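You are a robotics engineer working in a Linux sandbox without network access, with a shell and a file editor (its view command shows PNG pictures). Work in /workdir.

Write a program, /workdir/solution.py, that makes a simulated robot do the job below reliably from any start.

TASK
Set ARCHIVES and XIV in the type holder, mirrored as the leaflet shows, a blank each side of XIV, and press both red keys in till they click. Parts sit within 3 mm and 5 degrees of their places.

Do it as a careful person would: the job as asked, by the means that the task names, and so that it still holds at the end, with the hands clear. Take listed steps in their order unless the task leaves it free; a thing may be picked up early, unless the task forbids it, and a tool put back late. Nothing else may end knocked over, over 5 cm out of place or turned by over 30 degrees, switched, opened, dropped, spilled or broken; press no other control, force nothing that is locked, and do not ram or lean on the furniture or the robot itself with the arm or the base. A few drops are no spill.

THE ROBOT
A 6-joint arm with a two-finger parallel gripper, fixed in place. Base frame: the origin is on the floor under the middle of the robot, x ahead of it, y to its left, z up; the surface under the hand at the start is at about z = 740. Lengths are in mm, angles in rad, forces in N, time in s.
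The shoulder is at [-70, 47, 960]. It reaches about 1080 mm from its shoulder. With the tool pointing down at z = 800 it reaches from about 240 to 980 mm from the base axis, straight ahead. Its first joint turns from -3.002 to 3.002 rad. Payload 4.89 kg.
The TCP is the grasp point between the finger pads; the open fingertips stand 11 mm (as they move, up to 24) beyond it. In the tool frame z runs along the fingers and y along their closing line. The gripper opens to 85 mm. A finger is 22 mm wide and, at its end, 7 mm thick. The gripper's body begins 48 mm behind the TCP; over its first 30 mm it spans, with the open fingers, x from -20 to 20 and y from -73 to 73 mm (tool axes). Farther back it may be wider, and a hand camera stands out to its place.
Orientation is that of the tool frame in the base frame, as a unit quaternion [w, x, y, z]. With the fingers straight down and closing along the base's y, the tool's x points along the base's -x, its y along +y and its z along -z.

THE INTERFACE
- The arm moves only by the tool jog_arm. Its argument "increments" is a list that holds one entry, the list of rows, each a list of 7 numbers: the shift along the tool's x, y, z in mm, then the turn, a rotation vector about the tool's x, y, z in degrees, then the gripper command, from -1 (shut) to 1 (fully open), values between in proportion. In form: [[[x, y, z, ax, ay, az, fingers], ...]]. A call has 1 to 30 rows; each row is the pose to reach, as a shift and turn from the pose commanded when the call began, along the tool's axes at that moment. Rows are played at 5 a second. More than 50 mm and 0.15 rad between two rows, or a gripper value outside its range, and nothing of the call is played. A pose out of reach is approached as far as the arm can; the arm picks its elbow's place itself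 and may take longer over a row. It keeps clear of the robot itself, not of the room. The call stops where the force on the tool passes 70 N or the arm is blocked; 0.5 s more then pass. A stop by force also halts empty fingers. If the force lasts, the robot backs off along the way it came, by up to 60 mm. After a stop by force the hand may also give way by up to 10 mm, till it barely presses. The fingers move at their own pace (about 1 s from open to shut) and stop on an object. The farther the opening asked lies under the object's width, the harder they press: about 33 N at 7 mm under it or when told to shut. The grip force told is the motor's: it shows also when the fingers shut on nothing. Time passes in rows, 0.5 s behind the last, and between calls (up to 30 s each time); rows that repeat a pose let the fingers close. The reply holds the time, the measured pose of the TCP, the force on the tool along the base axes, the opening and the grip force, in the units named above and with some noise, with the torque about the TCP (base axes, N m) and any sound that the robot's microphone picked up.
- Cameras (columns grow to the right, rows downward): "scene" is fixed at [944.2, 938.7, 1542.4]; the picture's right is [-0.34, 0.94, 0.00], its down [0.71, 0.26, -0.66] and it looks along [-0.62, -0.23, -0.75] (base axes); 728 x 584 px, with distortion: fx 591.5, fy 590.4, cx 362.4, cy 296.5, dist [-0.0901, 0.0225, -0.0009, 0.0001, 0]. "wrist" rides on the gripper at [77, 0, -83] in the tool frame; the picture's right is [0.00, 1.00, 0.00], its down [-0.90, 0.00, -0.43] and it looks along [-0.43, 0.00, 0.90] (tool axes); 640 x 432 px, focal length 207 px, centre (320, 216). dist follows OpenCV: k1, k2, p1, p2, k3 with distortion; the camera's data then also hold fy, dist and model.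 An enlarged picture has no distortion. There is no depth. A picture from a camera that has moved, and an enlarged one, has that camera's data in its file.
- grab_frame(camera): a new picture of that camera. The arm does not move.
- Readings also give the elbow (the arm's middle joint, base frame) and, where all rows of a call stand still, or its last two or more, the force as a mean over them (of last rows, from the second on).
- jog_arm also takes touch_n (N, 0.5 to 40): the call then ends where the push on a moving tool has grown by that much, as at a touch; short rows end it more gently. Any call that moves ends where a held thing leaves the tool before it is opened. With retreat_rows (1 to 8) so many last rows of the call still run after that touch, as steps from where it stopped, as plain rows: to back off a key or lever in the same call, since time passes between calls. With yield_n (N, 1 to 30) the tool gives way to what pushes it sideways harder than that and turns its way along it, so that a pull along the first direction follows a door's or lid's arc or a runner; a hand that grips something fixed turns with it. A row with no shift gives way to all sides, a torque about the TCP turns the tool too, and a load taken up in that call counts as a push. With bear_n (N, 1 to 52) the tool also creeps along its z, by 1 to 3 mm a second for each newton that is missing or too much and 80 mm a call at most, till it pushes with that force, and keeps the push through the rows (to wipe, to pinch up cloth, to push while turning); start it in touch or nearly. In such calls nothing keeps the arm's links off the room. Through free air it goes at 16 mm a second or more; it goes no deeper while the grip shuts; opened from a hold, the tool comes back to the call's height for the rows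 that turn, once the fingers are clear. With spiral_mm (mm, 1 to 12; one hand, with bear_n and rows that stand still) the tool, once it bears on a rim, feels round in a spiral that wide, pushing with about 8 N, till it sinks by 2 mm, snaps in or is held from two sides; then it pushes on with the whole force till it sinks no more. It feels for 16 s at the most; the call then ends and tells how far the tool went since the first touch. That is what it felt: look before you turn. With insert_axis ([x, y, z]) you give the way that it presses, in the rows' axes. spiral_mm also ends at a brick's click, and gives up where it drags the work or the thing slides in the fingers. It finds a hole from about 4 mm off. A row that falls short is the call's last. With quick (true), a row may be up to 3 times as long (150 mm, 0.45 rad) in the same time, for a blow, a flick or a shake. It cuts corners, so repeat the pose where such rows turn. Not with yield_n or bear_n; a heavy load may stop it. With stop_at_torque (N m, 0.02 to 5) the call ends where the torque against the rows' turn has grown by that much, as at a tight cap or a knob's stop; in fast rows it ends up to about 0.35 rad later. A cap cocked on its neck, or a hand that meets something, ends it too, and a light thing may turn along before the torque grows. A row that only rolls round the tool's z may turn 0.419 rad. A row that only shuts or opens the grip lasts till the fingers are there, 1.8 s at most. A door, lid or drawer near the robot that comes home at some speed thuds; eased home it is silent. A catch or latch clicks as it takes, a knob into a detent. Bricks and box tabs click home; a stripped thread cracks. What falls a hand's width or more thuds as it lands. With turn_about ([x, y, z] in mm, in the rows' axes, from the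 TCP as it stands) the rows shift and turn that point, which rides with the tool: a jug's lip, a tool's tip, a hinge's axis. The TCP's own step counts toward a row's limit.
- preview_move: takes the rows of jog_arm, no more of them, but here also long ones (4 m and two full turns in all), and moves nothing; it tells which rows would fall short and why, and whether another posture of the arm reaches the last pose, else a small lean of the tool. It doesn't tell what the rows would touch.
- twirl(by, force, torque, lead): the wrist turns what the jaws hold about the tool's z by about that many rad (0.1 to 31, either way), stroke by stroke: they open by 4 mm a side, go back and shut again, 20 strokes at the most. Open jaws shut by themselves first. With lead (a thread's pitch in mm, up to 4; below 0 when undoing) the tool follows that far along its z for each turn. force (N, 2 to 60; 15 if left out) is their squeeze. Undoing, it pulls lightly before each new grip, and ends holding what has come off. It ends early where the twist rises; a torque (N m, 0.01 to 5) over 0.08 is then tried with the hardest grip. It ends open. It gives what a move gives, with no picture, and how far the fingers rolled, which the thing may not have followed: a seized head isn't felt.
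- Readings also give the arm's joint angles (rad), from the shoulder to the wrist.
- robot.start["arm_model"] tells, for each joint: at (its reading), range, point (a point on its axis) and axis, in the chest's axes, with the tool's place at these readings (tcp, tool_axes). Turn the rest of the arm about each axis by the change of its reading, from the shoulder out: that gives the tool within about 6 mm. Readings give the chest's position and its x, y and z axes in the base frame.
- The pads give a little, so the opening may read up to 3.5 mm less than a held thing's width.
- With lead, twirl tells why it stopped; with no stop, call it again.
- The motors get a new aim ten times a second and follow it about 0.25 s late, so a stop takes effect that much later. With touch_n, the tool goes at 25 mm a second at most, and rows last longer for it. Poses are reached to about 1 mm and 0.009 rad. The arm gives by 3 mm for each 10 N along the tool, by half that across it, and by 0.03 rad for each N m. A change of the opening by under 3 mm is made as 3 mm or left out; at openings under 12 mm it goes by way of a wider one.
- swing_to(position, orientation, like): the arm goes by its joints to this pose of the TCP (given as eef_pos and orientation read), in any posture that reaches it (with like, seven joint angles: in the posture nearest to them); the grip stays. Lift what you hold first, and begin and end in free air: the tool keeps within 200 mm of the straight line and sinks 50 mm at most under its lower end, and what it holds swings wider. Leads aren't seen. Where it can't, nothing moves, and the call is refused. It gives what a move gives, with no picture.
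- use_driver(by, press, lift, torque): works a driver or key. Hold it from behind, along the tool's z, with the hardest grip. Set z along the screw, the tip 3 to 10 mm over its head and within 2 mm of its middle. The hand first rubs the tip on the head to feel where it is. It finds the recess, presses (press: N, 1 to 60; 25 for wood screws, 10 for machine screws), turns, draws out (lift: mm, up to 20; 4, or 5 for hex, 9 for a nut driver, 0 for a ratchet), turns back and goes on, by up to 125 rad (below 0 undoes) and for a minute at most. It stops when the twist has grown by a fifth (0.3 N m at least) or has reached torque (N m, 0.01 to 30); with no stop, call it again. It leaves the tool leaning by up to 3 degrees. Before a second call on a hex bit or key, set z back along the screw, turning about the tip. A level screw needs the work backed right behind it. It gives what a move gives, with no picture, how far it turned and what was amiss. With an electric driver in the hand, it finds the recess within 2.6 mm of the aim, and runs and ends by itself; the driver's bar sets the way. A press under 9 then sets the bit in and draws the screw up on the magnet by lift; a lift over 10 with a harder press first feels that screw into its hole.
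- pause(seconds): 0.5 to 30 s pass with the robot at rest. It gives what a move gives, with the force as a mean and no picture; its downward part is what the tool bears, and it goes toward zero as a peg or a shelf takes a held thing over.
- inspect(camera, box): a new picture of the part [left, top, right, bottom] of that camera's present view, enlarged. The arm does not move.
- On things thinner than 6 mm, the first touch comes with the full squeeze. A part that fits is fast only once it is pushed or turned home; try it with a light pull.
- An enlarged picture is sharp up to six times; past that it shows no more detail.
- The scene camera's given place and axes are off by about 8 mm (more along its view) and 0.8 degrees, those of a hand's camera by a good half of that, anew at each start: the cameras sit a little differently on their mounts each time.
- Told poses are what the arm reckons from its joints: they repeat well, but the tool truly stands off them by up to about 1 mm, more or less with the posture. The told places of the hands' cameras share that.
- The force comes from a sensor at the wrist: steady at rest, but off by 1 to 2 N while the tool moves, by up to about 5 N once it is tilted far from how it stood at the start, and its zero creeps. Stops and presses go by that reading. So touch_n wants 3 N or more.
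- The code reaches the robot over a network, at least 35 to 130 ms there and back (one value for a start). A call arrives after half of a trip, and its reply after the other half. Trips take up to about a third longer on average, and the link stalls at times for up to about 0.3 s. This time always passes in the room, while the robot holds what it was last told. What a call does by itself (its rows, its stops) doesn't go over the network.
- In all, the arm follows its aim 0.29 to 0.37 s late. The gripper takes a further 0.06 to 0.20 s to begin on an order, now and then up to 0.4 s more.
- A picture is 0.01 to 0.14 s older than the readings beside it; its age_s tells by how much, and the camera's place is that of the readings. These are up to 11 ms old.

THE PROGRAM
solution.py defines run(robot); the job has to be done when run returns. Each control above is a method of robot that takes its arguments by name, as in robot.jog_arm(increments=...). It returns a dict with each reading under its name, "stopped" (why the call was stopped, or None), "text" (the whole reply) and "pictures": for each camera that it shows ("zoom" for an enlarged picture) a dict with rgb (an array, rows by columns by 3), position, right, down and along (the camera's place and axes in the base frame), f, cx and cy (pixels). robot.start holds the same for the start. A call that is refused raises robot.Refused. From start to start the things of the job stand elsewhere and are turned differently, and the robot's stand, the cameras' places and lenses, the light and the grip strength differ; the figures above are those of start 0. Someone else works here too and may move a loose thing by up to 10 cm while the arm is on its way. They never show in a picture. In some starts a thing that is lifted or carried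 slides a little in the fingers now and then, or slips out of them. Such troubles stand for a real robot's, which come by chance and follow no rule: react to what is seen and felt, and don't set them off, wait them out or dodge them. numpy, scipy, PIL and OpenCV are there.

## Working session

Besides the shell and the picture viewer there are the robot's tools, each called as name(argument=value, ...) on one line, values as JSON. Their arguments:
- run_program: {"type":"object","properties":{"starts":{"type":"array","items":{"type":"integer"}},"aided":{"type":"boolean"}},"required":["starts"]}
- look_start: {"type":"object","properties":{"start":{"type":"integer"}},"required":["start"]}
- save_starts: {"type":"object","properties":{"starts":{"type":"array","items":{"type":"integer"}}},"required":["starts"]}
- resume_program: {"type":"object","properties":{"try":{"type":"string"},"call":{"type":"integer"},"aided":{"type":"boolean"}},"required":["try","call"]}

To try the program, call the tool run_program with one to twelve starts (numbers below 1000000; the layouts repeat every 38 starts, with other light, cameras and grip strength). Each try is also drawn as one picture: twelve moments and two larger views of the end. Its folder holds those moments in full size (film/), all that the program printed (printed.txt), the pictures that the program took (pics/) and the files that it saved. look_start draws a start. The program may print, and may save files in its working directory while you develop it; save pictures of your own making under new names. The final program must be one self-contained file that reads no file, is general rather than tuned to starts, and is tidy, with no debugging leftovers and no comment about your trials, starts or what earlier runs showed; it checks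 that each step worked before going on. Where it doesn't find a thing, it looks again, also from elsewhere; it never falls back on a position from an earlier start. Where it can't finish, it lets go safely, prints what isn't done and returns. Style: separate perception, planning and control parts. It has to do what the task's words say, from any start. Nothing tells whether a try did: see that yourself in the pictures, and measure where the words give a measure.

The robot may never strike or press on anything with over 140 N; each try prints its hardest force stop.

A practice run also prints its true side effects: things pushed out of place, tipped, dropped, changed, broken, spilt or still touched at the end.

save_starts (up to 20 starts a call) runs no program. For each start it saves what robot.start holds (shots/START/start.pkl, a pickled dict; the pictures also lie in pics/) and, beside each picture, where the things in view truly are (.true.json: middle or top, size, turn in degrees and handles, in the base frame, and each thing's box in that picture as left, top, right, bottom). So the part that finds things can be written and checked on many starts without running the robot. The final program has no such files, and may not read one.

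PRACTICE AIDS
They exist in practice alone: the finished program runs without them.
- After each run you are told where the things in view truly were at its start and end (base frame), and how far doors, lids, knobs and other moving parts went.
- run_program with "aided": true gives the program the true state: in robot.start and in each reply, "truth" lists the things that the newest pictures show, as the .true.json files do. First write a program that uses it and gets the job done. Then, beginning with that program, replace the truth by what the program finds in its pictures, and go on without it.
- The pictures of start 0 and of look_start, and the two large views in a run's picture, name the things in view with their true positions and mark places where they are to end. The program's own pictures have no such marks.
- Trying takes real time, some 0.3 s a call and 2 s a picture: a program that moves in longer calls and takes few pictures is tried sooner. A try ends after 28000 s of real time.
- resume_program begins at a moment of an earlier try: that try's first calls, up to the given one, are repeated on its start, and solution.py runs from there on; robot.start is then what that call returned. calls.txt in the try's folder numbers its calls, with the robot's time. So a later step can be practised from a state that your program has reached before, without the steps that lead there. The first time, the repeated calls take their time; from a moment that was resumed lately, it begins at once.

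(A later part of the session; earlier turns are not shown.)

```bash
cd /workdir && ls && ls dev dev/src runs && wc -l dev/src/*.py && cat dev/build.py
```

```text
dev
pics
runs
shots
solution.py
start0
dev:
__pycache__
base.py
bench.pkl
bench_all.pkl
build.py
chroma.py
glyph_block.txt
glyphs.pkl
glyphs.py
he0.npy
leaf.png
leaf.py
lib.py
m.png
m2.png
meas.py
meas2.py
mont.py
mounts.pkl
src
t_all_bench.py
t_bench.py
t_c.py
t_cal.py
t_cal2.py
t_col.py
t_glyph.py
t_leaf.py
t_parts.py
t_plan.py
t_prof.py
t_scene.py
t_steel.py
t_why.py
t_why2.py
t_why3.py
util.py
x_data.py
x_log.py
x_over.py
x_probe.py
x_trace.py

dev/src:
a_model.py
b_view.py
c_scene.py
d_parts.py
e_arm.py
f_grasp.py
g_control.py
h_survey.py
i_job.py

runs:
002_start1
003_start0
005_start0
006_start0
007_start0
008_start0
009_start0
010_start1
010_start12
010_start16
010_start18
010_start22
010_start23
010_start24
010_start4
011_start1
011_start12
011_start18
011_start4
012_start1
013_start39
013_start4
  252 dev/src/a_model.py
  298 dev/src/b_view.py
  166 dev/src/c_scene.py
  236 dev/src/d_parts.py
  237 dev/src/e_arm.py
  233 dev/src/f_grasp.py
   92 dev/src/g_control.py
  152 dev/src/h_survey.py
  194 dev/src/i_job.py
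 1860 total
import glob,sys
def source(extra=()):
    s=''.join(open(f).read() for f in sorted(glob.glob('/workdir/dev/src/[a-y]_*.py')))
    return s.replace('@GLYPHS@\n',open('/workdir/dev/glyph_block.txt').read())
if __name__=='__main__':
    s=source(); open('/workdir/dev/lib.py','w').write(s)
    if len(sys.argv)>1:
        extra=''.join(open(f).read() for f in sys.argv[1:] if f!='final')
        open('/workdir/solution.py','w').write(s+extra)
```

```bash
cd /workdir && cat dev/src/a_model.py dev/src/b_view.py
```

```text
"""Set ARCHIVES and XIV in the type holder, mirrored, and lock both lines with the red keys.

Parts of this file: models of the things, geometry, perception, planning, control, and the job.
Lengths are in mm and angles in rad; a pose is a 4x4 matrix, in the base frame unless named.
"""
import itertools
from collections import Counter
from dataclasses import dataclass, field
from functools import lru_cache

import cv2
import numpy as np
from scipy import ndimage, optimize, spatial
from scipy.spatial.transform import Rotation

# =================================================================================================
# Models of the things
# =================================================================================================

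TABLE_Z = 740.0

# The holder's frame lies in the middle of its top: x runs from the red seats along the channels,
# y points to the side marked HEAD.
HOLDER_SIZE = np.array([208.0, 106.8, 18.0])
CHANNEL_Y = (24.4, -24.4)
CHANNEL_LENGTH, CHANNEL_WIDTH, CHANNEL_DEPTH = 179.4, 26.6, 10.0
SEAT_LENGTH = 16.0

TRAY_SIZE = np.array([232.0, 182.0, 10.0])
TRAY_RIM, TRAY_FLOOR = 7.0, 5.0
HAMPER_SIZE, CLOTH_BULGE = (170.0, 210.0, 90.0), 40.0

# The leaflet's sheet and its darker patches: left, top, right, bottom, grey level.
LEAFLET_SIZE, LEAFLET_SLOPE = (420.0, 300.0), np.radians(61)
LEAFLET_PRINT = [(12, 7, 188, 26, .55), (14, 81, 138, 141, .55), (150, 83, 273, 142, .8),
                 (168, 79, 264, 98, .4), (285, 80, 407, 140, .8), (334, 102, 368, 120, .4),
                 (59, 213, 144, 293, .8), (70, 204, 84, 269, .3), (151, 200, 274, 260, .55),
                 (160, 204, 266, 221, .35), (287, 203, 409, 266, .52), (295, 213, 401, 228, .35),
                 (283, 163, 409, 176, .6)]

# A part's frame lies in its middle and is the holder's when the part is set: x along the line,
# y to the head of the glyph, z up. O and T are spare letters that stay where they are.
LETTER_WIDTH = dict(A=23.2, R=23.7, C=19.7, H=24.6, I=12.1, V=22.6, E=20.2, S=15.8, X=22.9,
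                    O=22.1, T=21.3)
SIZE = {letter: np.array([width, 25.3, 23.0]) for letter, width in LETTER_WIDTH.items()}
SIZE.update(blank=np.array([52.2, 25.3, 19.5]), key=np.array([15.0, 25.0, 28.0]))
RELIEF = 2.0
KEY_NOSE_LENGTH, KEY_NOSE_WIDTH = 7.0, 10.0
SAME_BOTH_WAYS = ("I", "blank", "key")

# Each line from the closed end of its channel to the red seat, as the leaflet shows.
LINES = (("A", "R", "C", "H", "I", "V", "E", "S", "key"), ("blank", "X", "I", "V", "blank", "key"))

@GLYPHS@

# The hand, in the tool frame.
PAD_WIDTH, PAD_THICKNESS, PAD_LENGTH, FULL_GAP = 22.0, 7.5, 37.0, 85.0
CAMERA_PLACE = (77.0, 0.0, -83.0)
CAMERA_PITCH = np.radians(25.45)


def fingertip_z(gap):
    """How far the fingertips stand beyond the TCP; the fingers swing on 57.5 mm links."""
    return np.sqrt(57.5 ** 2 - (gap / 2 - 5.7) ** 2) - 33.0


def glyph_outlines(letter):
    """The glyph's outlines in mm, each running with the raised face on its left."""
    return [np.array([pair.split(",") for pair in outline.split()], float) / 10
            for outline in GLYPHS[letter].split("|")]


# =================================================================================================
# Geometry
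# =================================================================================================

UP = np.array([0.0, 0.0, 1.0])


def pose_of(position=(0, 0, 0), rotation=None):
    pose = np.eye(4)
    pose[:3, 3] = position
    if rotation is not None:
        pose[:3, :3] = rotation
    return pose


def rotation_by(vector):
    return Rotation.from_rotvec(vector).as_matrix()


def level_pose(position, yaw):
    return pose_of(position, rotation_by(yaw * UP))


def yaw_of(pose):
    return np.arctan2(pose[1, 0], pose[0, 0])


def inverse(pose):
    return np.linalg.inv(pose)


def apply(pose, points):
    return np.asarray(points, float) @ pose[:3, :3].T + pose[:3, 3]


def shifted(pose, shift):
    """The pose (or stack of poses) moved by a shift along the base axes."""
    moved = pose.copy()
    moved[..., :3, 3] += shift
    return moved


def nudged(pose, twist):
    """The pose shifted by twist[:3] and turned about its own origin by twist[3:]."""
    return pose_of(pose[:3, 3] + twist[:3], rotation_by(twist[3:]) @ pose[:3, :3])


def offset(pose, other):
    """Distance and angle between two poses."""
    turn = Rotation.from_matrix(pose[:3, :3].T @ other[:3, :3])
    return np.linalg.norm(pose[:3, 3] - other[:3, 3]), turn.magnitude()


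def unit(vectors):
    return vectors / np.maximum(np.linalg.norm(vectors, axis=-1, keepdims=True), 1e-9)


def dot(one, other):
    return (one * other).sum(axis=-1)


def grid(half_x, half_y, step):
    """Points of the plane z = 0 round the origin, as an array of rows (y) by columns (x)."""
    xs, ys = (np.arange(-round(half / step), round(half / step) + 1) * step
              for half in (half_x, half_y))
    x, y = np.meshgrid(xs, ys)
    return np.stack([x, y, np.zeros_like(x)], axis=-1)


def in_rectangle(points, half_x, half_y):
    return (abs(points[..., 0]) <= half_x) & (abs(points[..., 1]) <= half_y)


@dataclass
class Box:
    pose: np.ndarray
    half: np.ndarray

    def corners(self):
        return apply(self.pose, list(itertools.product(*[(-h, h) for h in self.half])))

    def local(self, points):
        """Points in the box's frame, as three rows: x, y and z."""
        axes = self.pose[:3, :3].T
        return axes @ points.reshape(-1, 3).T - axes @ self.pose[:3, 3:]

    def distance(self, points):
        """Distance of points from the box; negative inside."""
        x, y, z = abs(self.local(points)) - self.half[:, None]
        outside = np.sqrt(np.maximum(x, 0) ** 2 + np.maximum(y, 0) ** 2 + np.maximum(z, 0) ** 2)
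        return (outside + np.minimum(np.maximum(np.maximum(x, y), z), 0)).reshape(points.shape[:-1])

    def hides(self, eye, points):
        """Whether the box lies between the eye and each point."""
        start, half = self.local(eye), self.half[:, None]
        ray = self.local(points) - start
        ray[abs(ray) < 1e-9] = 1e-9
        one, other = (-half - start) / ray, (half - start) / ray
        enter, leave = np.minimum(one, other).max(axis=0), np.maximum(one, other).min(axis=0)
        return ((enter < leave) & (enter < 1) & (leave > 0)).reshape(points.shape[:-1])

    def grown(self, margin):
        return Box(self.pose, self.half + margin)


def box_between(pose, low, high):
    """The box with these opposite corners in the frame of the pose."""
    low, high = np.array(low, float), np.array(high, float)
    return Box(pose @ pose_of((low + high) / 2), abs(high - low) / 2)


@dataclass(eq=False)
class Part:
    """A letter, blank or key where it was last seen, with how well its edges matched."""
    kind: str
    pose: np.ndarray
    share: float = 0.0
    evidence: float = 0.0

    @property
    def position(self):
        return self.pose[:3, 3]

    def box(self):
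        return Box(self.pose, SIZE[self.kind] / 2)


def half_height(kind, rotation):
    """Height of a part's middle over its lowest corner."""
    return abs(rotation[2, :3]) @ SIZE[kind] / 2


def resting_rotations():
    """The rotations with which a part lies on each of its faces, upright first."""
    return [rotation_by(np.multiply(turn, np.pi / 2))
            for turn in ((0, 0, 0), (0, 1, 0), (0, -1, 0), (1, 0, 0), (-1, 0, 0), (2, 0, 0))]


def resting_pose(kind, rotation, point, floor):
    return pose_of((*point[:2], floor + half_height(kind, rotation)), rotation)


def holder_boxes(holder):
    """The holder's floor and walls."""
    x, y, height = HOLDER_SIZE / [2, 2, 1]
    end, (head, foot), side = CHANNEL_LENGTH / 2, CHANNEL_Y, CHANNEL_WIDTH / 2
    spans = [(-x, head + side, x, y), (-x, foot + side, x, head - side), (-x, -y, x, foot - side),
             (-x, -y, -end, y), (end, -y, x, y)]
    return ([box_between(holder, (-x, -y, -height), (x, y, -CHANNEL_DEPTH))]
            + [box_between(holder, (x0, y0, -height), (x1, y1, 0)) for x0, y0, x1, y1 in spans])


def tray_boxes(tray):
    """A tray's floor and rims; its frame lies in the middle of its underside."""
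    x, y, height = TRAY_SIZE / [2, 2, 1]
    spans = [(-x, -y, x, TRAY_RIM - y), (-x, y - TRAY_RIM, x, y),
             (-x, -y, TRAY_RIM - x, y), (x - TRAY_RIM, -y, x, y)]
    return ([box_between(tray, (-x, -y, 0), (x, y, TRAY_FLOOR))]
            + [box_between(tray, (x0, y0, 0), (x1, y1, height)) for x0, y0, x1, y1 in spans])


def sheet_pose(leaflet):
    """The frame of the leaflet's sheet, from that of the middle of its lower edge."""
    return leaflet @ pose_of(rotation=rotation_by([LEAFLET_SLOPE, 0, 0]))


def leaflet_boxes(leaflet):
    """The leaflet's sheet, and the space under it that its stand takes."""
    width, height = LEAFLET_SIZE
    return [box_between(sheet_pose(leaflet), (-width / 2, 0, -6), (width / 2, height + 10, 0)),
            box_between(leaflet, (-width / 2, 80, 0), (width / 2, 230, 120))]


def place_in_line(line, index):
    """Where a part belongs in the holder's frame; the line's play is shared out evenly."""
    kinds = LINES[line]
    widths = [SIZE[kind][0] for kind in kinds]
    play = (CHANNEL_LENGTH - sum(widths)) / (len(kinds) + 1)
    x = CHANNEL_LENGTH / 2 - sum(widths[:index]) - widths[index] / 2 - play * (index + 1)
    return pose_of((x, CHANNEL_Y[line], SIZE[kinds[index]][2] / 2 - CHANNEL_DEPTH))


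# =================================================================================================
# Perception: pictures and edge fitting
# =================================================================================================

class View:
    """A picture with its camera's pose, its colour maps and what of the hand stands in it."""

    def __init__(self, picture, camera=None, hand=()):
        axes = np.column_stack([picture["right"], picture["down"], picture["along"]])
        told = pose_of(picture["position"], Rotation.from_matrix(axes).as_matrix())
        self.camera = told if camera is None else camera
        self.hand = list(hand)
        self.focal = np.array([picture["f"], picture.get("fy", picture["f"])], float)
        self.centre = np.array([picture["cx"], picture["cy"]], float) - 0.5
        self.radial = np.array(picture.get("dist", np.zeros(5)), float)[:2]
        rgb = cv2.GaussianBlur(np.asarray(picture["rgb"], np.float32), (0, 0), 0.7)
        self.size = np.array(rgb.shape[1::-1])
        self.lab = cv2.cvtColor(rgb / 255, cv2.COLOR_RGB2Lab) * np.float32([1, 1.5, 1.5])
        red, green, blue = np.log(rgb + 8).transpose(2, 0, 1)
        # Ratios of the colours hardly change in a shadow. Warmth grows from steel over felt to
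        # wood; tint is high on brass and low on red.
        self.light = np.ascontiguousarray(green)
        self.warmth = red - blue
        self.tint = 2 * green - red - blue

    @property
    def eye(self):
        return self.camera[:3, 3]

    def project(self, points):
        local = (points - self.eye) @ self.camera[:3, :3]
        depth = local[..., 2:]
        flat = np.where(depth > 1, local[..., :2] / np.maximum(depth, 1), 1e3)
        if self.radial.any():
            square = np.minimum((flat ** 2).sum(axis=-1, keepdims=True), 1.5)
            flat = flat * (1 + self.radial[0] * square + self.radial[1] * square ** 2)
        return flat * self.focal + self.centre

    def rays(self):
        """The direction in which each pixel looks, but for distortion."""
        pixels = np.stack(np.meshgrid(*map(np.arange, self.size)), axis=-1)
        flat = (pixels - self.centre) / self.focal
        return np.concatenate([flat, np.ones_like(flat[..., :1])], axis=-1) @ self.camera[:3, :3].T

    def along_ray(self, points, z):
        """Where the lines of sight through some points reach a height."""
        rays = points - self.eye
        return self.eye + rays * (z - self.eye[2]) / rays[..., 2:]

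    def middle_at(self, z):
        """The point at a height that shows in the middle of the picture."""
        flat = (self.size / 2 - self.centre) / self.focal
        return self.along_ray(apply(self.camera, (*flat, 1)), z)

    def pixels_per_mm(self, point):
        return self.focal[0] / max((point - self.eye) @ self.camera[:3, 2], 1)

    def shows(self, points, blockers=(), border=2):
        """Whether each point lies in the picture and is hidden by neither hand nor blockers."""
        pixels = self.project(points)
        shown = ((pixels >= border) & (pixels <= self.size - 1 - border)).all(axis=-1)
        for box in itertools.chain(self.hand, blockers):
            shown &= ~box.hides(self.eye, points)
        return shown

    def sample(self, image, points):
        """The values of one of the maps at a 2-D array of points."""
        return sample_pixels(image, self.project(points))


def sample_pixels(image, pixels):
    pixels = np.clip(pixels, -1e4, 1e4).astype(np.float32)
    return cv2.remap(image, pixels, None, cv2.INTER_LINEAR, borderMode=cv2.BORDER_REPLICATE)


def hand_boxes(tool, gap):
    """Boxes round the fingers and the gripper's body."""
    tip, inner = fingertip_z(gap), gap / 2
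    boxes = [box_between(tool, (-24, -75, -48), (24, 75, -110))]
    for side in (-1, 1):
        boxes += [box_between(tool, (-12, side * (inner + .6), tip + .8),
                              (12, side * (inner + 9), tip - 20)),
                  box_between(tool, (-12, side * (inner + .6), tip - 10),
                              (12, side * (inner + 17), tip - 40)),
                  box_between(tool, (-21, side * (inner - 2), tip - 34),
                              (21, side * max(inner + 40, 66), -60))]
    return boxes


@dataclass
class Edges:
    """Points on a model's edges, with the edge's direction and the normals of its two faces."""
    points: np.ndarray
    along: np.ndarray
    faces: np.ndarray
    glyph: np.ndarray


def edges_from(segments, spacing):
    """Edges from segments (start, end, normal of one face, of the other, belongs to a glyph)."""
    rows = []
    for start, end, one, other, glyph in segments:
        start, end = np.array(start, float), np.array(end, float)
        length = np.linalg.norm(end - start)
        count = int(round(length / spacing - (0 if glyph else 0.5)))
        rows += [(start + (end - start) * (i + 0.5) / count, (end - start) / length,
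                  (one, other), glyph) for i in range(count)]
    return Edges(*(np.array(column) for column in zip(*rows)))


def flat_outline(corners, z, glyph=False):
    """Segments round a level polygon that is seen from above."""
    return [((*a, z), (*b, z), UP, UP, glyph) for a, b in zip(corners, np.roll(corners, -1, 0))]


def rectangle(half_x, half_y, y=0.0):
    return np.array([(-half_x, -half_y), (half_x, -half_y), (half_x, half_y),
                     (-half_x, half_y)]) + (0, y)


def body_profile(kind):
    """The x-z outline of a part's body, anticlockwise; the body is this drawn out along y."""
    x, _, z = SIZE[kind] / 2
    if kind == "key":
        nose, shoulder = KEY_NOSE_WIDTH / 2, KEY_NOSE_LENGTH - z
        return np.array([(-nose, -z), (nose, -z), (x, shoulder), (x, z), (-x, z), (-x, shoulder)])
    top = z - RELIEF if kind in GLYPHS else z
    return np.array([(-x, -z), (x, -z), (x, top), (-x, top)])


def body_corners(kind):
    return np.array([(x, side * SIZE[kind][1] / 2, z)
                     for x, z in body_profile(kind) for side in (-1, 1)])


@lru_cache(None)
def part_edges(kind):
    profile, y = body_profile(kind), SIZE[kind][1] / 2
    following = np.roll(profile, -1, 0)
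    normals = unit(np.array([(dz, 0, -dx) for dx, dz in following - profile]))
    segments = []
    for i, ((x0, z0), (x1, z1)) in enumerate(zip(profile, following)):
        segments.append(((x0, -y, z0), (x0, y, z0), normals[i - 1], normals[i], False))
        segments += [((x0, side * y, z0), (x1, side * y, z1), normals[i], (0, side, 0), False)
                     for side in (-1, 1)]
    if kind in GLYPHS:
        for outline in glyph_outlines(kind):
            segments += flat_outline(outline, SIZE[kind][2] / 2, glyph=True)
    return edges_from(segments, 1.6)


@lru_cache(None)
def holder_edges():
    bevel = 0.4
    segments = flat_outline(rectangle(*HOLDER_SIZE[:2] / 2 - bevel / 2), 0)
    for y in CHANNEL_Y:
        segments += flat_outline(
            rectangle(CHANNEL_LENGTH / 2 + bevel, CHANNEL_WIDTH / 2 + bevel, y), 0)
    return edges_from(segments, 3.0)


@lru_cache(None)
def tray_edges():
    return edges_from(flat_outline(rectangle(*TRAY_SIZE[:2] / 2 - TRAY_RIM), TRAY_FLOOR + 1), 6.0)


@dataclass
class Matches:
    """Where one view shows a model's edge points: pixel, normal there, and the edge's contrast."""
    view: View
    index: np.ndarray
    pixels: np.ndarray
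    normals: np.ndarray
    contrast: np.ndarray
    scale: float

    def misses(self, edges, pose):
        """Distances in mm from the model's edge points to the edges found."""
        projected = self.view.project(apply(pose, edges.points[self.index]))
        return ((projected - self.pixels) * self.normals).sum(axis=1) / self.scale

    def weights(self):
        return np.clip(self.contrast / 2.5, 0, 1) ** 2


def match_edges(edges, pose, view, reach, blockers=()):
    """Look across each visible edge point, up to `reach` mm, for the strongest change of colour."""
    points = apply(pose, edges.points)
    facing = np.einsum("nfk,nk->nf", edges.faces @ pose[:3, :3].T, unit(view.eye - points))
    grazing = (facing.min(axis=1) > 0) & (facing.min(axis=1) < 0.2)
    index = np.flatnonzero((facing.max(axis=1) > 0.05) & ~grazing & view.shows(points, blockers, 4))
    if len(index) < 4:
        return None
    points = points[index]
    scale = view.pixels_per_mm(points.mean(axis=0))
    pixels = view.project(points)
    along = unit(view.project(points + edges.along[index] @ pose[:3, :3].T) - pixels)
    normals = np.column_stack([-along[:, 1], along[:, 0]])
    span = max(reach * scale, 2.0)
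    steps = np.arange(-np.ceil(2 * span) - 7, np.ceil(2 * span) + 8) / 2
    across = pixels[:, None] + steps[:, None] * normals[:, None]
    profile = sum(sample_pixels(view.lab, across + k * along[:, None]) for k in (-1.5, 0, 1.5)) / 3
    slope = 2 * ndimage.gaussian_filter1d(profile, 0.8, axis=1, order=1, mode="nearest")
    strength = np.linalg.norm(slope, axis=2)
    glyph = edges.glyph[index]
    strength[glyph] *= slope[glyph, :, 0] < 0
    # Smoothing again makes one edge of the two flanks of a thin highlight on a bevel.
    strength = ndimage.gaussian_filter1d(strength, 3.0, axis=1, mode="nearest")
    best = (strength * np.exp(-0.5 * (steps / span) ** 2))[:, 6:-6].argmax(axis=1) + 6
    before, peak, after = (strength[np.arange(len(index)), best + k] for k in (-1, 0, 1))
    fine = np.clip((after - before) / np.maximum(2 * (2 * peak - before - after), 1e-6), -1.5, 1.5)
    found = pixels + (steps[best] + fine / 2)[:, None] * normals
    return Matches(view, index, found, normals, peak, scale)


def freedoms(shifts, turns=(), axes=np.eye(3)):
    """Twists that a fit may use, from (axis number, spread) pairs; turns in degrees."""
    return np.array([np.r_[axes[:, axis] * spread, 0, 0, 0] for axis, spread in shifts]
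                    + [np.r_[0, 0, 0, axes[:, axis] * np.radians(spread)] for axis, spread in turns])


FLAT = freedoms([(0, 20), (1, 20)], [(2, 20)])
LEVEL = freedoms([(0, 20), (1, 20), (2, 4)], [(2, 20)])
FREE = freedoms([(0, 20), (1, 20), (2, 10)], [(0, 15), (1, 15), (2, 20)])


def fit_pose(edges, pose, views, free, reaches, blockers=()):
    """Move a model along the twists `free` till its edges lie on those of the views.

    Gives the pose and the share of the visible edge points that found an edge in their place.
    """
    amounts, matches = np.zeros(len(free)), []

    def misses(trial):
        moved = nudged(pose, trial @ free)
        return np.concatenate([match.misses(edges, moved) for match in matches])

    for reach in reaches:
        current = nudged(pose, amounts @ free)
        matches = [match for view in views
                   if (match := match_edges(edges, current, view, reach, blockers))]
        if not matches:
            return pose, 0.0
        contrast = np.concatenate([match.weights() for match in matches])
        blur = np.concatenate([np.full(len(match.index), 1 / match.scale) for match in matches])
        tolerance = np.maximum(reach / 3, 0.6 * blur)
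        miss = misses(amounts)
        jacobian = np.column_stack([(misses(amounts + 0.01 * step) - miss) / 0.01
                                    for step in np.eye(len(free))])
        change = np.zeros(len(free))
        for _ in range(6):
            left = miss + jacobian @ change
            weight = contrast / (1 + (left / tolerance) ** 2) ** 2 / (2 * tolerance) ** 2
            change = -np.linalg.solve(jacobian.T * weight @ jacobian + np.eye(len(free)),
                                      jacobian.T @ (weight * miss) + amounts)
        amounts = amounts + change
    hit = abs(misses(amounts)) < np.maximum(0.45, blur)
    return nudged(pose, amounts @ free), float(np.mean(hit * np.minimum(4 * contrast, 1)))


def edge_evidence(edges, pose, views, blockers=()):
    """The count of visible edge points that lie on an edge, less a part of those that do not."""
    matches = [match for view in views if (match := match_edges(edges, pose, view, 1.0, blockers))]
    return sum((np.exp(-(match.misses(edges, pose) / 0.5) ** 2) * np.minimum(match.contrast, 1)
                - 0.35).sum() for match in matches)


def calibrate_mount(mount, holder, views):
    """Fit the hand camera's mount and the holder's pose to views from all round.

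    Gives both, and the median miss of the holder's edges; the views get the new mount.
    """
    edges = holder_edges()
    spread = np.r_[np.full(3, 3.5), np.radians([.4, .4, .4]), 30, 30, 0.5, np.radians(20)]

    def unpack(amounts):
        values = amounts * spread
        fitted = nudged(mount, values[:6])
        for view in views:
            view.camera = view.tool @ fitted
        return fitted, nudged(holder, np.r_[values[6:9], 0, 0, values[9]])

    def misses(amounts):
        pose = unpack(amounts)[1]
        miss = np.concatenate([match.misses(edges, pose) * match.weights() for match in matches])
        return np.r_[miss / (1 + (miss / 0.5) ** 2) ** 0.25, 1.5 * amounts]

    # The fit starts from the edges that each view shows by itself, whatever the mount's error.
    amounts = np.zeros(len(spread))
    starts = [fit_pose(edges, holder, [view], LEVEL, (10, 7, 5, 3, 2))[0] for view in views]
    for reach in (2.0, 2.0, 1.5, 1.0):
        matches = [match for view, start in zip(views, starts)
                   if (match := match_edges(edges, start, view, reach))]
        amounts = optimize.least_squares(misses, amounts).x
        starts = [unpack(amounts)[1]] * len(views)
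    return (*unpack(amounts), float(np.median(abs(misses(amounts)))))
```

```bash
cd /workdir && cat dev/src/c_scene.py dev/src/d_parts.py
```

```text
# =================================================================================================
# Perception: holder, trays, leaflet and clutter
# =================================================================================================

def rotated_search(layers, patterns, half, step, yaws):
    """Best response over the yaws at each cell of some maps, and the yaw that gives it.

    `patterns` gives, for points in the sought thing's frame, one filter for each layer.
    """
    cells = grid(half, half, step)
    responses = np.array([
        sum(cv2.filter2D(np.float32(layer), -1, np.float32(kernel), borderType=cv2.BORDER_REPLICATE)
            for layer, kernel in zip(layers, patterns(cells @ rotation_by(yaw * UP))))
        for yaw in yaws])
    return responses.max(axis=0), yaws[responses.argmax(axis=0)]


def contrast_filter(plus, minus):
    return plus / plus.sum() - minus / minus.sum()


def top_view(views, centre, half, step, blockers=()):
    """Level cells round a point, their warmth (1 on wood) and tint, and whether a view shows them."""
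    cells = grid(half, half, step) + centre
    total = np.zeros((3, *cells.shape[:2]), np.float32)
    for view in views:
        blur = max(0.4 * step * view.pixels_per_mm(np.asarray(centre)), 0.3)
        warmth, tint = (view.sample(cv2.GaussianBlur(layer, (0, 0), blur), cells)
                        for layer in (view.warmth, view.tint))
        shown = view.shows(cells, blockers)
        if shown.any():
            wood = np.percentile(warmth[shown], 60)
            total += np.array([warmth / wood, tint, np.ones_like(tint)]) * shown
    return cells, *(total[:2] / np.maximum(total[2], 1)), total[2] > 0


def holder_patterns(points):
    x, y = HOLDER_SIZE[:2] / 2
    in_line = abs(abs(points[..., 1]) - CHANNEL_Y[0])
    channels = (in_line < CHANNEL_WIDTH / 2 + 3) & (abs(points[..., 0]) < CHANNEL_LENGTH / 2 + 3)
    frame = in_rectangle(points, x - 1, y - 1) & ~channels
    around = in_rectangle(points, x + 16, y + 16) & ~in_rectangle(points, x + 2, y + 2)
    seats = (in_line < 12) & (abs(points[..., 0] + (CHANNEL_LENGTH - SEAT_LENGTH) / 2) < 9)
    near_seats = (in_line < 24) & (abs(points[..., 0]) < x) & ~seats
    return contrast_filter(around, frame), 0.7 * contrast_filter(seats, near_seats)


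def find_holder(views, centre, half):
    """The pose of the steel frame with two red seats in the square round a point, or None."""
    step, top = 3.0, (*centre[:2], TABLE_Z + HOLDER_SIZE[2])
    cells, warmth, tint, shown = top_view(views, top, half, step)
    layers = np.where(shown, np.clip(warmth, 0, 1), 0.6), np.clip(-tint / 0.5, 0, 1)
    response, yaw = rotated_search(layers, holder_patterns, 140, step,
                                   np.radians(np.arange(0, 360, 4)))
    best = np.unravel_index(response.argmax(), response.shape)
    return level_pose(cells[best], yaw[best]) if response[best] > 0.6 else None


def tray_patterns(points):
    x, y = TRAY_SIZE[:2] / 2 - TRAY_RIM
    inside = in_rectangle(points, x - 2, y - 2) & ~in_rectangle(points, x - 22, y - 22)
    around = in_rectangle(points, x + 18, y + 18) & ~in_rectangle(points, x + 2, y + 2)
    return [contrast_filter(around, inside)]


def find_trays(views, centre, half, blockers):
    """Poses of the two felt-lined trays in the square round a point, as far as they are seen."""
    step, floor = 4.0, (*centre[:2], TABLE_Z + TRAY_FLOOR)
    cells, warmth, _, shown = top_view(views, floor, half, step, blockers)
    layer = np.where(shown, np.clip(warmth, 0.3, 0.9), 0.75)
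    response, yaw = rotated_search([layer], tray_patterns, 170, step,
                                   np.radians(np.arange(0, 180, 3)))
    trays = []
    while response.max() > 0.15 and len(trays) < 2:
        best = np.unravel_index(response.argmax(), response.shape)
        tray = level_pose(cells[best] - TRAY_FLOOR * UP, yaw[best])
        trays.append(fit_pose(tray_edges(), tray, views, FLAT, (8, 6, 4), blockers)[0])
        response[np.linalg.norm(cells - cells[best], axis=-1) < TRAY_SIZE[1]] = 0
    return trays


def leaflet_pattern(step):
    """Points on the leaflet's sheet, in the frame of its lower edge, and their grey levels."""
    width, height = (int(side) for side in LEAFLET_SIZE)
    sheet = np.ones((height, width), np.float32)
    for left, top, right, bottom, grey in LEAFLET_PRINT:
        sheet[top:bottom, left:right] = grey
    sheet = cv2.GaussianBlur(np.log(sheet), (0, 0), step / 3)
    rows, columns = np.mgrid[step // 2 + 2:height - 2:step, step // 2 + 2:width - 2:step]
    points = np.stack([columns - width / 2, height + 6 - rows, 0 * rows], axis=-1).reshape(-1, 3)
    return apply(sheet_pose(np.eye(4)), points), sheet[rows, columns].ravel()


def correlation(values, pattern, weights):
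    """Weighted correlation of each row of values with a pattern."""
    total = np.maximum(weights.sum(axis=-1, keepdims=True), 1e-6)
    values, pattern = (array - (array * weights).sum(axis=-1, keepdims=True) / total
                       for array in (values, pattern))
    power = (weights * values ** 2).sum(axis=-1) * (weights * pattern ** 2).sum(axis=-1)
    return (weights * values * pattern).sum(axis=-1) / np.sqrt(power + 1e-6)


def print_maps(view, blur):
    """The view's brightness, evened out against glare, and which pixels the hand leaves free."""
    free = np.float32(view.shows(view.eye + 500 * view.rays()))
    wide = cv2.GaussianBlur(view.light * free, (0, 0), 14) / (cv2.GaussianBlur(free, (0, 0), 14) + 1e-3)
    return cv2.GaussianBlur(np.tanh((view.light - wide) / 0.2), (0, 0), blur), free


def find_leaflet(views, centre, half):
    """The leaflet's pose in the square round a point, found by its print, or None."""

    def agreement(places, yaw, points, grey, maps):
        turn, score, seen = rotation_by(yaw * UP), 0, 0
        for view, layers in zip(views, maps):
            pixels = view.project(places[:, None] + points @ turn.T)
            light, free = (sample_pixels(layer, pixels) for layer in layers)
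            facing = unit(view.eye - places) @ turn @ sheet_pose(np.eye(4))[:3, 2] > 0.1
            score += correlation(light, grey, free) * free.mean(axis=1) * facing
            seen += free.mean(axis=1)
        return score / np.maximum(seen, 0.4 * len(views))

    def refined(place, step):
        def loss(values):
            return -agreement(np.array([(*values[:2], TABLE_Z)]), values[2] / 200, *pattern, maps)[0]

        pattern, maps = leaflet_pattern(step), [print_maps(view, step / 6) for view in views]
        results = [optimize.minimize(loss, start, method="Nelder-Mead", options=dict(
            initial_simplex=start + np.vstack([np.zeros(3), step * np.eye(3)]), xatol=0.3, fatol=0.01))
            for start in place]
        return min(results, key=lambda result: result.fun)

    places = (grid(half, half, 18) + (*centre[:2], TABLE_Z)).reshape(-1, 3)
    coarse = *leaflet_pattern(28), [print_maps(view, 5) for view in views]
    candidates = []
    for yaw in np.radians(np.arange(0, 360, 7.5)):
        score = agreement(places, yaw, *coarse)
        candidates.append((score.max(), *places[score.argmax(), :2], 200 * yaw))
    best = refined([refined(np.array(sorted(candidates)[-6:])[:, 1:], 16).x], 6)
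    return level_pose((*best.x[:2], TABLE_Z), best.x[2] / 200) if -best.fun > 0.4 else None


def find_hampers(views, centre, half, blockers):
    """Boxes round hampers of yellow cloth. The near rim cuts the cloth off in a straight line."""
    step, (depth, width, height) = 4.0, HAMPER_SIZE
    cells, _, tint, _ = top_view(views, (*centre[:2], TABLE_Z + height), half, step, blockers)
    yellow = cv2.morphologyEx(np.uint8(tint > 0.6), cv2.MORPH_CLOSE, np.ones((7, 7), np.uint8))
    yellow = cv2.morphologyEx(yellow, cv2.MORPH_OPEN, np.ones((3, 3), np.uint8))
    boxes = []
    for outline in cv2.findContours(yellow, cv2.RETR_EXTERNAL, cv2.CHAIN_APPROX_SIMPLE)[0]:
        if cv2.contourArea(outline) * step ** 2 < 0.2 * depth * width:
            continue
        columns, rows = cv2.approxPolyDP(cv2.convexHull(outline), 1.5, True)[:, 0].T
        corners = cells[rows, columns]
        inward = np.cross(UP, np.roll(corners, -1, 0) - corners)
        rim = dot(inward, unit(corners - views[0].eye)).argmax()
        frame = level_pose(corners[rim], np.arctan2(inward[rim, 1], inward[rim, 0]))
        x, y, _ = apply(inverse(frame), corners).T
        slack = max(width - np.ptp(y), 10)
        boxes += [box_between(frame, (x.min() - 8, y.min() - slack, -height),
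                              (x.min() + depth, y.max() + slack, 0)),
                  box_between(frame, (x.min() + 25, y.min(), 0),
                              (x.min() + depth, y.max(), CLOTH_BULGE))]
    return boxes


# =================================================================================================
# Perception: letters, blanks and keys
# =================================================================================================

WIDE_REACH, NEAR_REACH = (4, 2.5, 1.5, 1), (1.5, 1, 1)


def material_of(kind):
    return {"blank": "steel", "key": "red"}.get(kind, "brass")


def material_map(view, material):
    """How much each pixel looks like a material, from 0 to 1."""
    if material == "steel":
        coldest = np.percentile(view.warmth, 0.5)
        return np.clip(1.2 - (view.warmth - coldest) / 0.2, 0, 1)
    if material == "red":
        return np.clip((-view.tint - 0.3) / 0.3, 0, 1)
    return np.clip((view.tint - 0.5) / 0.3, 0, 1)


@lru_cache(None)
def glyph_image(letter, blur):
    """The glyph at ten pixels a millimetre, round pixel (200, 200)."""
    image = np.zeros((401, 401), np.float32)
    cv2.fillPoly(image, [np.int32(outline * 10 + 200.5) for outline in glyph_outlines(letter)], 1)
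    return cv2.GaussianBlur(image, (0, 0), 10 * blur)


def glyph_pattern(letter, points, blur):
    """The glyph's brightness at points of its plane, and which of them lie over the body."""
    return (sample_pixels(glyph_image(letter, blur), points[..., :2] * 10 + 200).ravel(),
            in_rectangle(points, *SIZE[letter][:2] / 2 - 0.4).ravel())


@lru_cache(None)
def glyph_filters():
    """For each letter and yaw: a zero-mean pattern of unit power, and the body's mask."""
    names = list(itertools.product(GLYPHS, np.radians(np.arange(0, 360, 10))))
    patterns, masks = map(np.float32, zip(*(
        glyph_pattern(letter, grid(17, 17, 1) @ rotation_by(yaw * UP), 0.7) for letter, yaw in names)))
    patterns = (patterns - (dot(patterns, masks) / masks.sum(axis=1))[:, None]) * masks
    return names, unit(patterns), masks


def glyph_likeness(letter, pose, view):
    """Correlation between a letter's glyph and what the view shows in its place."""
    cells = grid(13, 13, 0.35)
    points = apply(pose, cells + SIZE[letter][2] / 2 * UP)
    pattern, on_body = glyph_pattern(letter, cells, 0.3)
    seen = view.sample(view.light - view.tint, points).ravel()
    return float(correlation(seen, pattern, on_body & view.shows(points).ravel()))


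def fitted(kind, pose, views, reaches, blockers=(), free=FLAT):
    """A part fitted to the views' edges, starting from a pose."""
    pose, share = fit_pose(part_edges(kind), pose, views, free, reaches, blockers)
    return Part(kind, pose, share, edge_evidence(part_edges(kind), pose, views, blockers) / len(views))


def find_letters(view, floor_at, blockers):
    """The letters that stand with their glyphs up."""
    height = SIZE["A"][2]
    cells = grid(210, 210, 1) + view.middle_at(TABLE_Z + TRAY_FLOOR + height)
    blur = 0.5 * view.pixels_per_mm(cells[210, 210])
    face = view.sample(cv2.GaussianBlur(view.light - view.tint, (0, 0), blur), cells)
    brass = view.sample(material_map(view, "brass"), cells) * view.shows(cells, blockers)
    likely = (ndimage.uniform_filter(brass, 19) > 0.25) & ndimage.binary_erosion(
        view.shows(cells), iterations=14)
    rows, columns = np.nonzero(likely)
    if not len(rows):
        return []
    windows = np.lib.stride_tricks.sliding_window_view(np.pad(face - face.mean(), 17), (35, 35))
    windows = windows[rows, columns].reshape(len(rows), -1)
    names, patterns, masks = glyph_filters()
    power = windows ** 2 @ masks.T - (windows @ masks.T) ** 2 / masks.sum(axis=1)
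    scores = windows @ patterns.T / np.sqrt(np.maximum(power, 0) + 0.01 * masks.sum(axis=1))
    letters, points = [], cells[rows, columns]
    while scores.max() > 0.62:
        near = np.linalg.norm(points - points[scores.max(axis=1).argmax()], axis=1)
        local, fits = np.flatnonzero(near < 7), []
        for letter, chosen in zip(GLYPHS, np.split(np.arange(len(names)), len(GLYPHS))):
            block = scores[np.ix_(local, chosen)]
            if block.max() < scores.max() - 0.15:
                continue
            cell, turn = np.unravel_index(block.argmax(), block.shape)
            top = view.along_ray(points[local[cell]], floor_at(points[local[cell]]) + height)
            pose = level_pose(top - height / 2 * UP, names[chosen[turn]][1])
            fits += [fitted(letter, pose @ level_pose((0, 0, 0), flip), [view], NEAR_REACH)
                     for flip in (0, np.pi)]
        # The stem of an I is also part of other glyphs, which then explain more edges.
        likeness = np.array([glyph_likeness(fit.kind, fit.pose, view) for fit in fits])
        if likeness.max() > 0.72:
            merit = np.array([fit.evidence for fit in fits]) + 200 * likeness
            letters.append(fits[np.where(likeness > likeness.max() - 0.12, merit, 0).argmax()])
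        scores[near < 14] = 0
    return letters


def find_patches(view, material, floor_at, blockers):
    """Strengths and middles of part-sized patches of a material that no known thing explains."""
    step = 1.5
    cells = grid(210, 210, step) + view.middle_at(TABLE_Z + 20)
    layer = view.sample(material_map(view, material), cells)
    shown = view.shows(cells, blockers)
    if material == "steel":
        x, y = SIZE["blank"][:2] / 2
        strength, _ = rotated_search(
            [np.where(shown, layer, 0.5)],
            lambda points: [contrast_filter(in_rectangle(points, x - 2, y - 3), in_rectangle(
                points, x + 6, y + 6) & ~in_rectangle(points, x + 1.5, y + 1.5))],
            40, step, np.radians(np.arange(0, 180, 10)))
        strength *= shown
    else:
        solid = cv2.morphologyEx(layer * shown, cv2.MORPH_OPEN, np.ones((6, 6), np.uint8))
        strength = cv2.GaussianBlur(solid, (0, 0), 7 / step)
    patches = []
    while strength.max() > 0.45:
        best = np.unravel_index(strength.argmax(), strength.shape)
        patches.append((float(strength[best]), cells[best]))
        strength[np.linalg.norm(cells - cells[best], axis=-1) < 26] = 0
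    if material == "steel":  # Felt has nearly the colour of steel, so the edges count as well.
        for index, (strength, point) in enumerate(patches):
            pose = place_by_outline("blank", np.eye(3), [view], point, floor_at(point))
            patches[index] = (strength + fitted("blank", pose, [view], WIDE_REACH).share - 0.6, point)
    return patches


def place_by_outline(kind, face, views, point, floor):
    """The pose near a point, resting on a face, in which a part best covers its colour."""
    step = 1.5
    cells = grid(60, 60, step) + (*point[:2], floor)
    cells = [view.along_ray(cells + (point[2] - floor) * UP, floor) for view in views]
    layers = [view.sample(material_map(view, material_of(kind)), seen)
              for view, seen in zip(views, cells)]
    best_score, best = -np.inf, None
    for yaw in np.radians(np.arange(0, 180, 12)):
        pose = resting_pose(kind, rotation_by(yaw * UP) @ face, point, floor)
        box = Box(pose, SIZE[kind] / 2)
        if kind == "blank":  # Its sides mirror the surroundings, so only its top counts.
            box = Box(shifted(pose, (pose[2, 3] - floor) * UP), box.half * (abs(face[2]) < 0.5) + 0.1)
        response = 0
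        for view, seen, layer in zip(views, cells, layers):
            inside = box.hides(view.eye, seen)
            ring = ndimage.binary_dilation(inside, iterations=4) & ~inside
            response += cv2.filter2D(layer, -1, np.float32(contrast_filter(inside, ring)))
        response = response[30:-30, 30:-30]
        if response.max() > best_score:
            row, column = np.unravel_index(response.argmax(), response.shape)
            best_score, best = response.max(), shifted(pose, step * np.array([column - 10, row - 10, 0]))
    return best


def same_place(kind, pose, other):
    """Whether two poses put a part the same way, as far as its shape tells."""
    turn = pose[:3, :3].T @ other[:3, :3]
    alike = abs(np.diag(turn)) if kind == "blank" else np.diag(turn).copy()
    if kind in SAME_BOTH_WAYS:
        alike[:2] = abs(alike[:2])
    return alike.min() > 0.9 and offset(pose, other)[0] < 6


def identify(kinds, views, point, floor, blockers):
    """Which of the kinds lies near a point, and how. Gives the part and its lead over any rival."""
    fits = []
    for kind in kinds:
        faces = resting_rotations()
        for face in faces[:1] + faces[1:5:2]:
            start = place_by_outline(kind, face, views, point, floor)
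            tried = []
            for over, quarters in itertools.product((0, np.pi), range(4)):
                turn = rotation_by(quarters * np.pi / 2 * UP) @ start[:3, :3]
                pose = pose_of(start[:3, 3], turn @ rotation_by(over * face[0]))
                if any(same_place(kind, pose, other) for other in tried):
                    continue
                tried.append(pose)
                fits.append(fitted(kind, pose, views, WIDE_REACH, blockers))
    best = max(fits, key=lambda fit: fit.evidence)
    rival = max(fit.evidence for fit in fits
                if fit.kind != best.kind or not same_place(best.kind, best.pose, fit.pose))
    return best, best.evidence - rival


def stands_upright(pose):
    return pose[2, 2] > 0.9


def colour_cover(part, views, blockers=()):
    """The share of a part's uppermost face that has the colour of its material."""
    axis = abs(part.pose[2, :3]).argmax()
    face = np.roll(grid(0.36, 0.36, 0.09) + (0, 0, 0.5 * np.sign(part.pose[2, axis])), axis + 1, -1)
    points = apply(part.pose, face * SIZE[part.kind])
    values = np.concatenate([
        view.sample(material_map(view, material_of(part.kind)), points)[view.shows(points, blockers)]
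        for view in views])
    return float(values.mean()) if len(values) else 0.0


def convincing(part, views, blockers=()):
    """Whether the views bear a fitted part out, by its edges and by its glyph or its colour."""
    if part.kind in GLYPHS and stands_upright(part.pose):
        return part.share > 0.5 and max(glyph_likeness(part.kind, part.pose, view)
                                        for view in views) > 0.65
    return part.share > 0.5 and colour_cover(part, views, blockers) > 0.5


def find_again(part, views, blockers, free=FLAT):
    """The part as the views show it within some millimetres of its last pose, or None."""
    turns = (0, np.pi) if part.kind == "H" and stands_upright(part.pose) else (0,)
    for shifts in (np.zeros((1, 3)), grid(3.5, 3.5, 3.5).reshape(-1, 3)):
        fits = [fitted(part.kind, shifted(part.pose @ level_pose((0, 0, 0), turn), shift), views,
                       WIDE_REACH[1:], blockers, free) for shift in shifts for turn in turns]
        fits = [fit for fit in fits if convincing(fit, views, blockers)]
        if fits:
            return max(fits, key=lambda fit: fit.evidence)
    return None


def find_in_hand(kind, pose, view, blockers):
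    """A held part as the view shows it, or None; it may have slid and turned between the pads."""
    axes = view.tool[:3, :3]

    def attempt(start, slide, turn, reaches):
        free = freedoms([(0, slide), (1, 1), (2, slide)], [(0, 0.5), (1, turn), (2, 0.7)], axes)
        return fitted(kind, start, [view], reaches, blockers, free)

    best = attempt(pose, 0.7, 1.0, WIDE_REACH[1:])
    if best.share < 0.7:
        starts = [nudged(pose, np.r_[axes @ (x, 0, z), axes[:, 1] * np.radians(turn)])
                  for x, z, turn in itertools.product((-4, 0, 4), (0, 4, 8), (-14, 0, 14))]
        slid = max((attempt(start, 5, 10, WIDE_REACH) for start in starts),
                   key=lambda fit: fit.evidence)
        best = slid if slid.evidence > best.evidence + 5 else best
    return best if best.share > 0.45 else None
```

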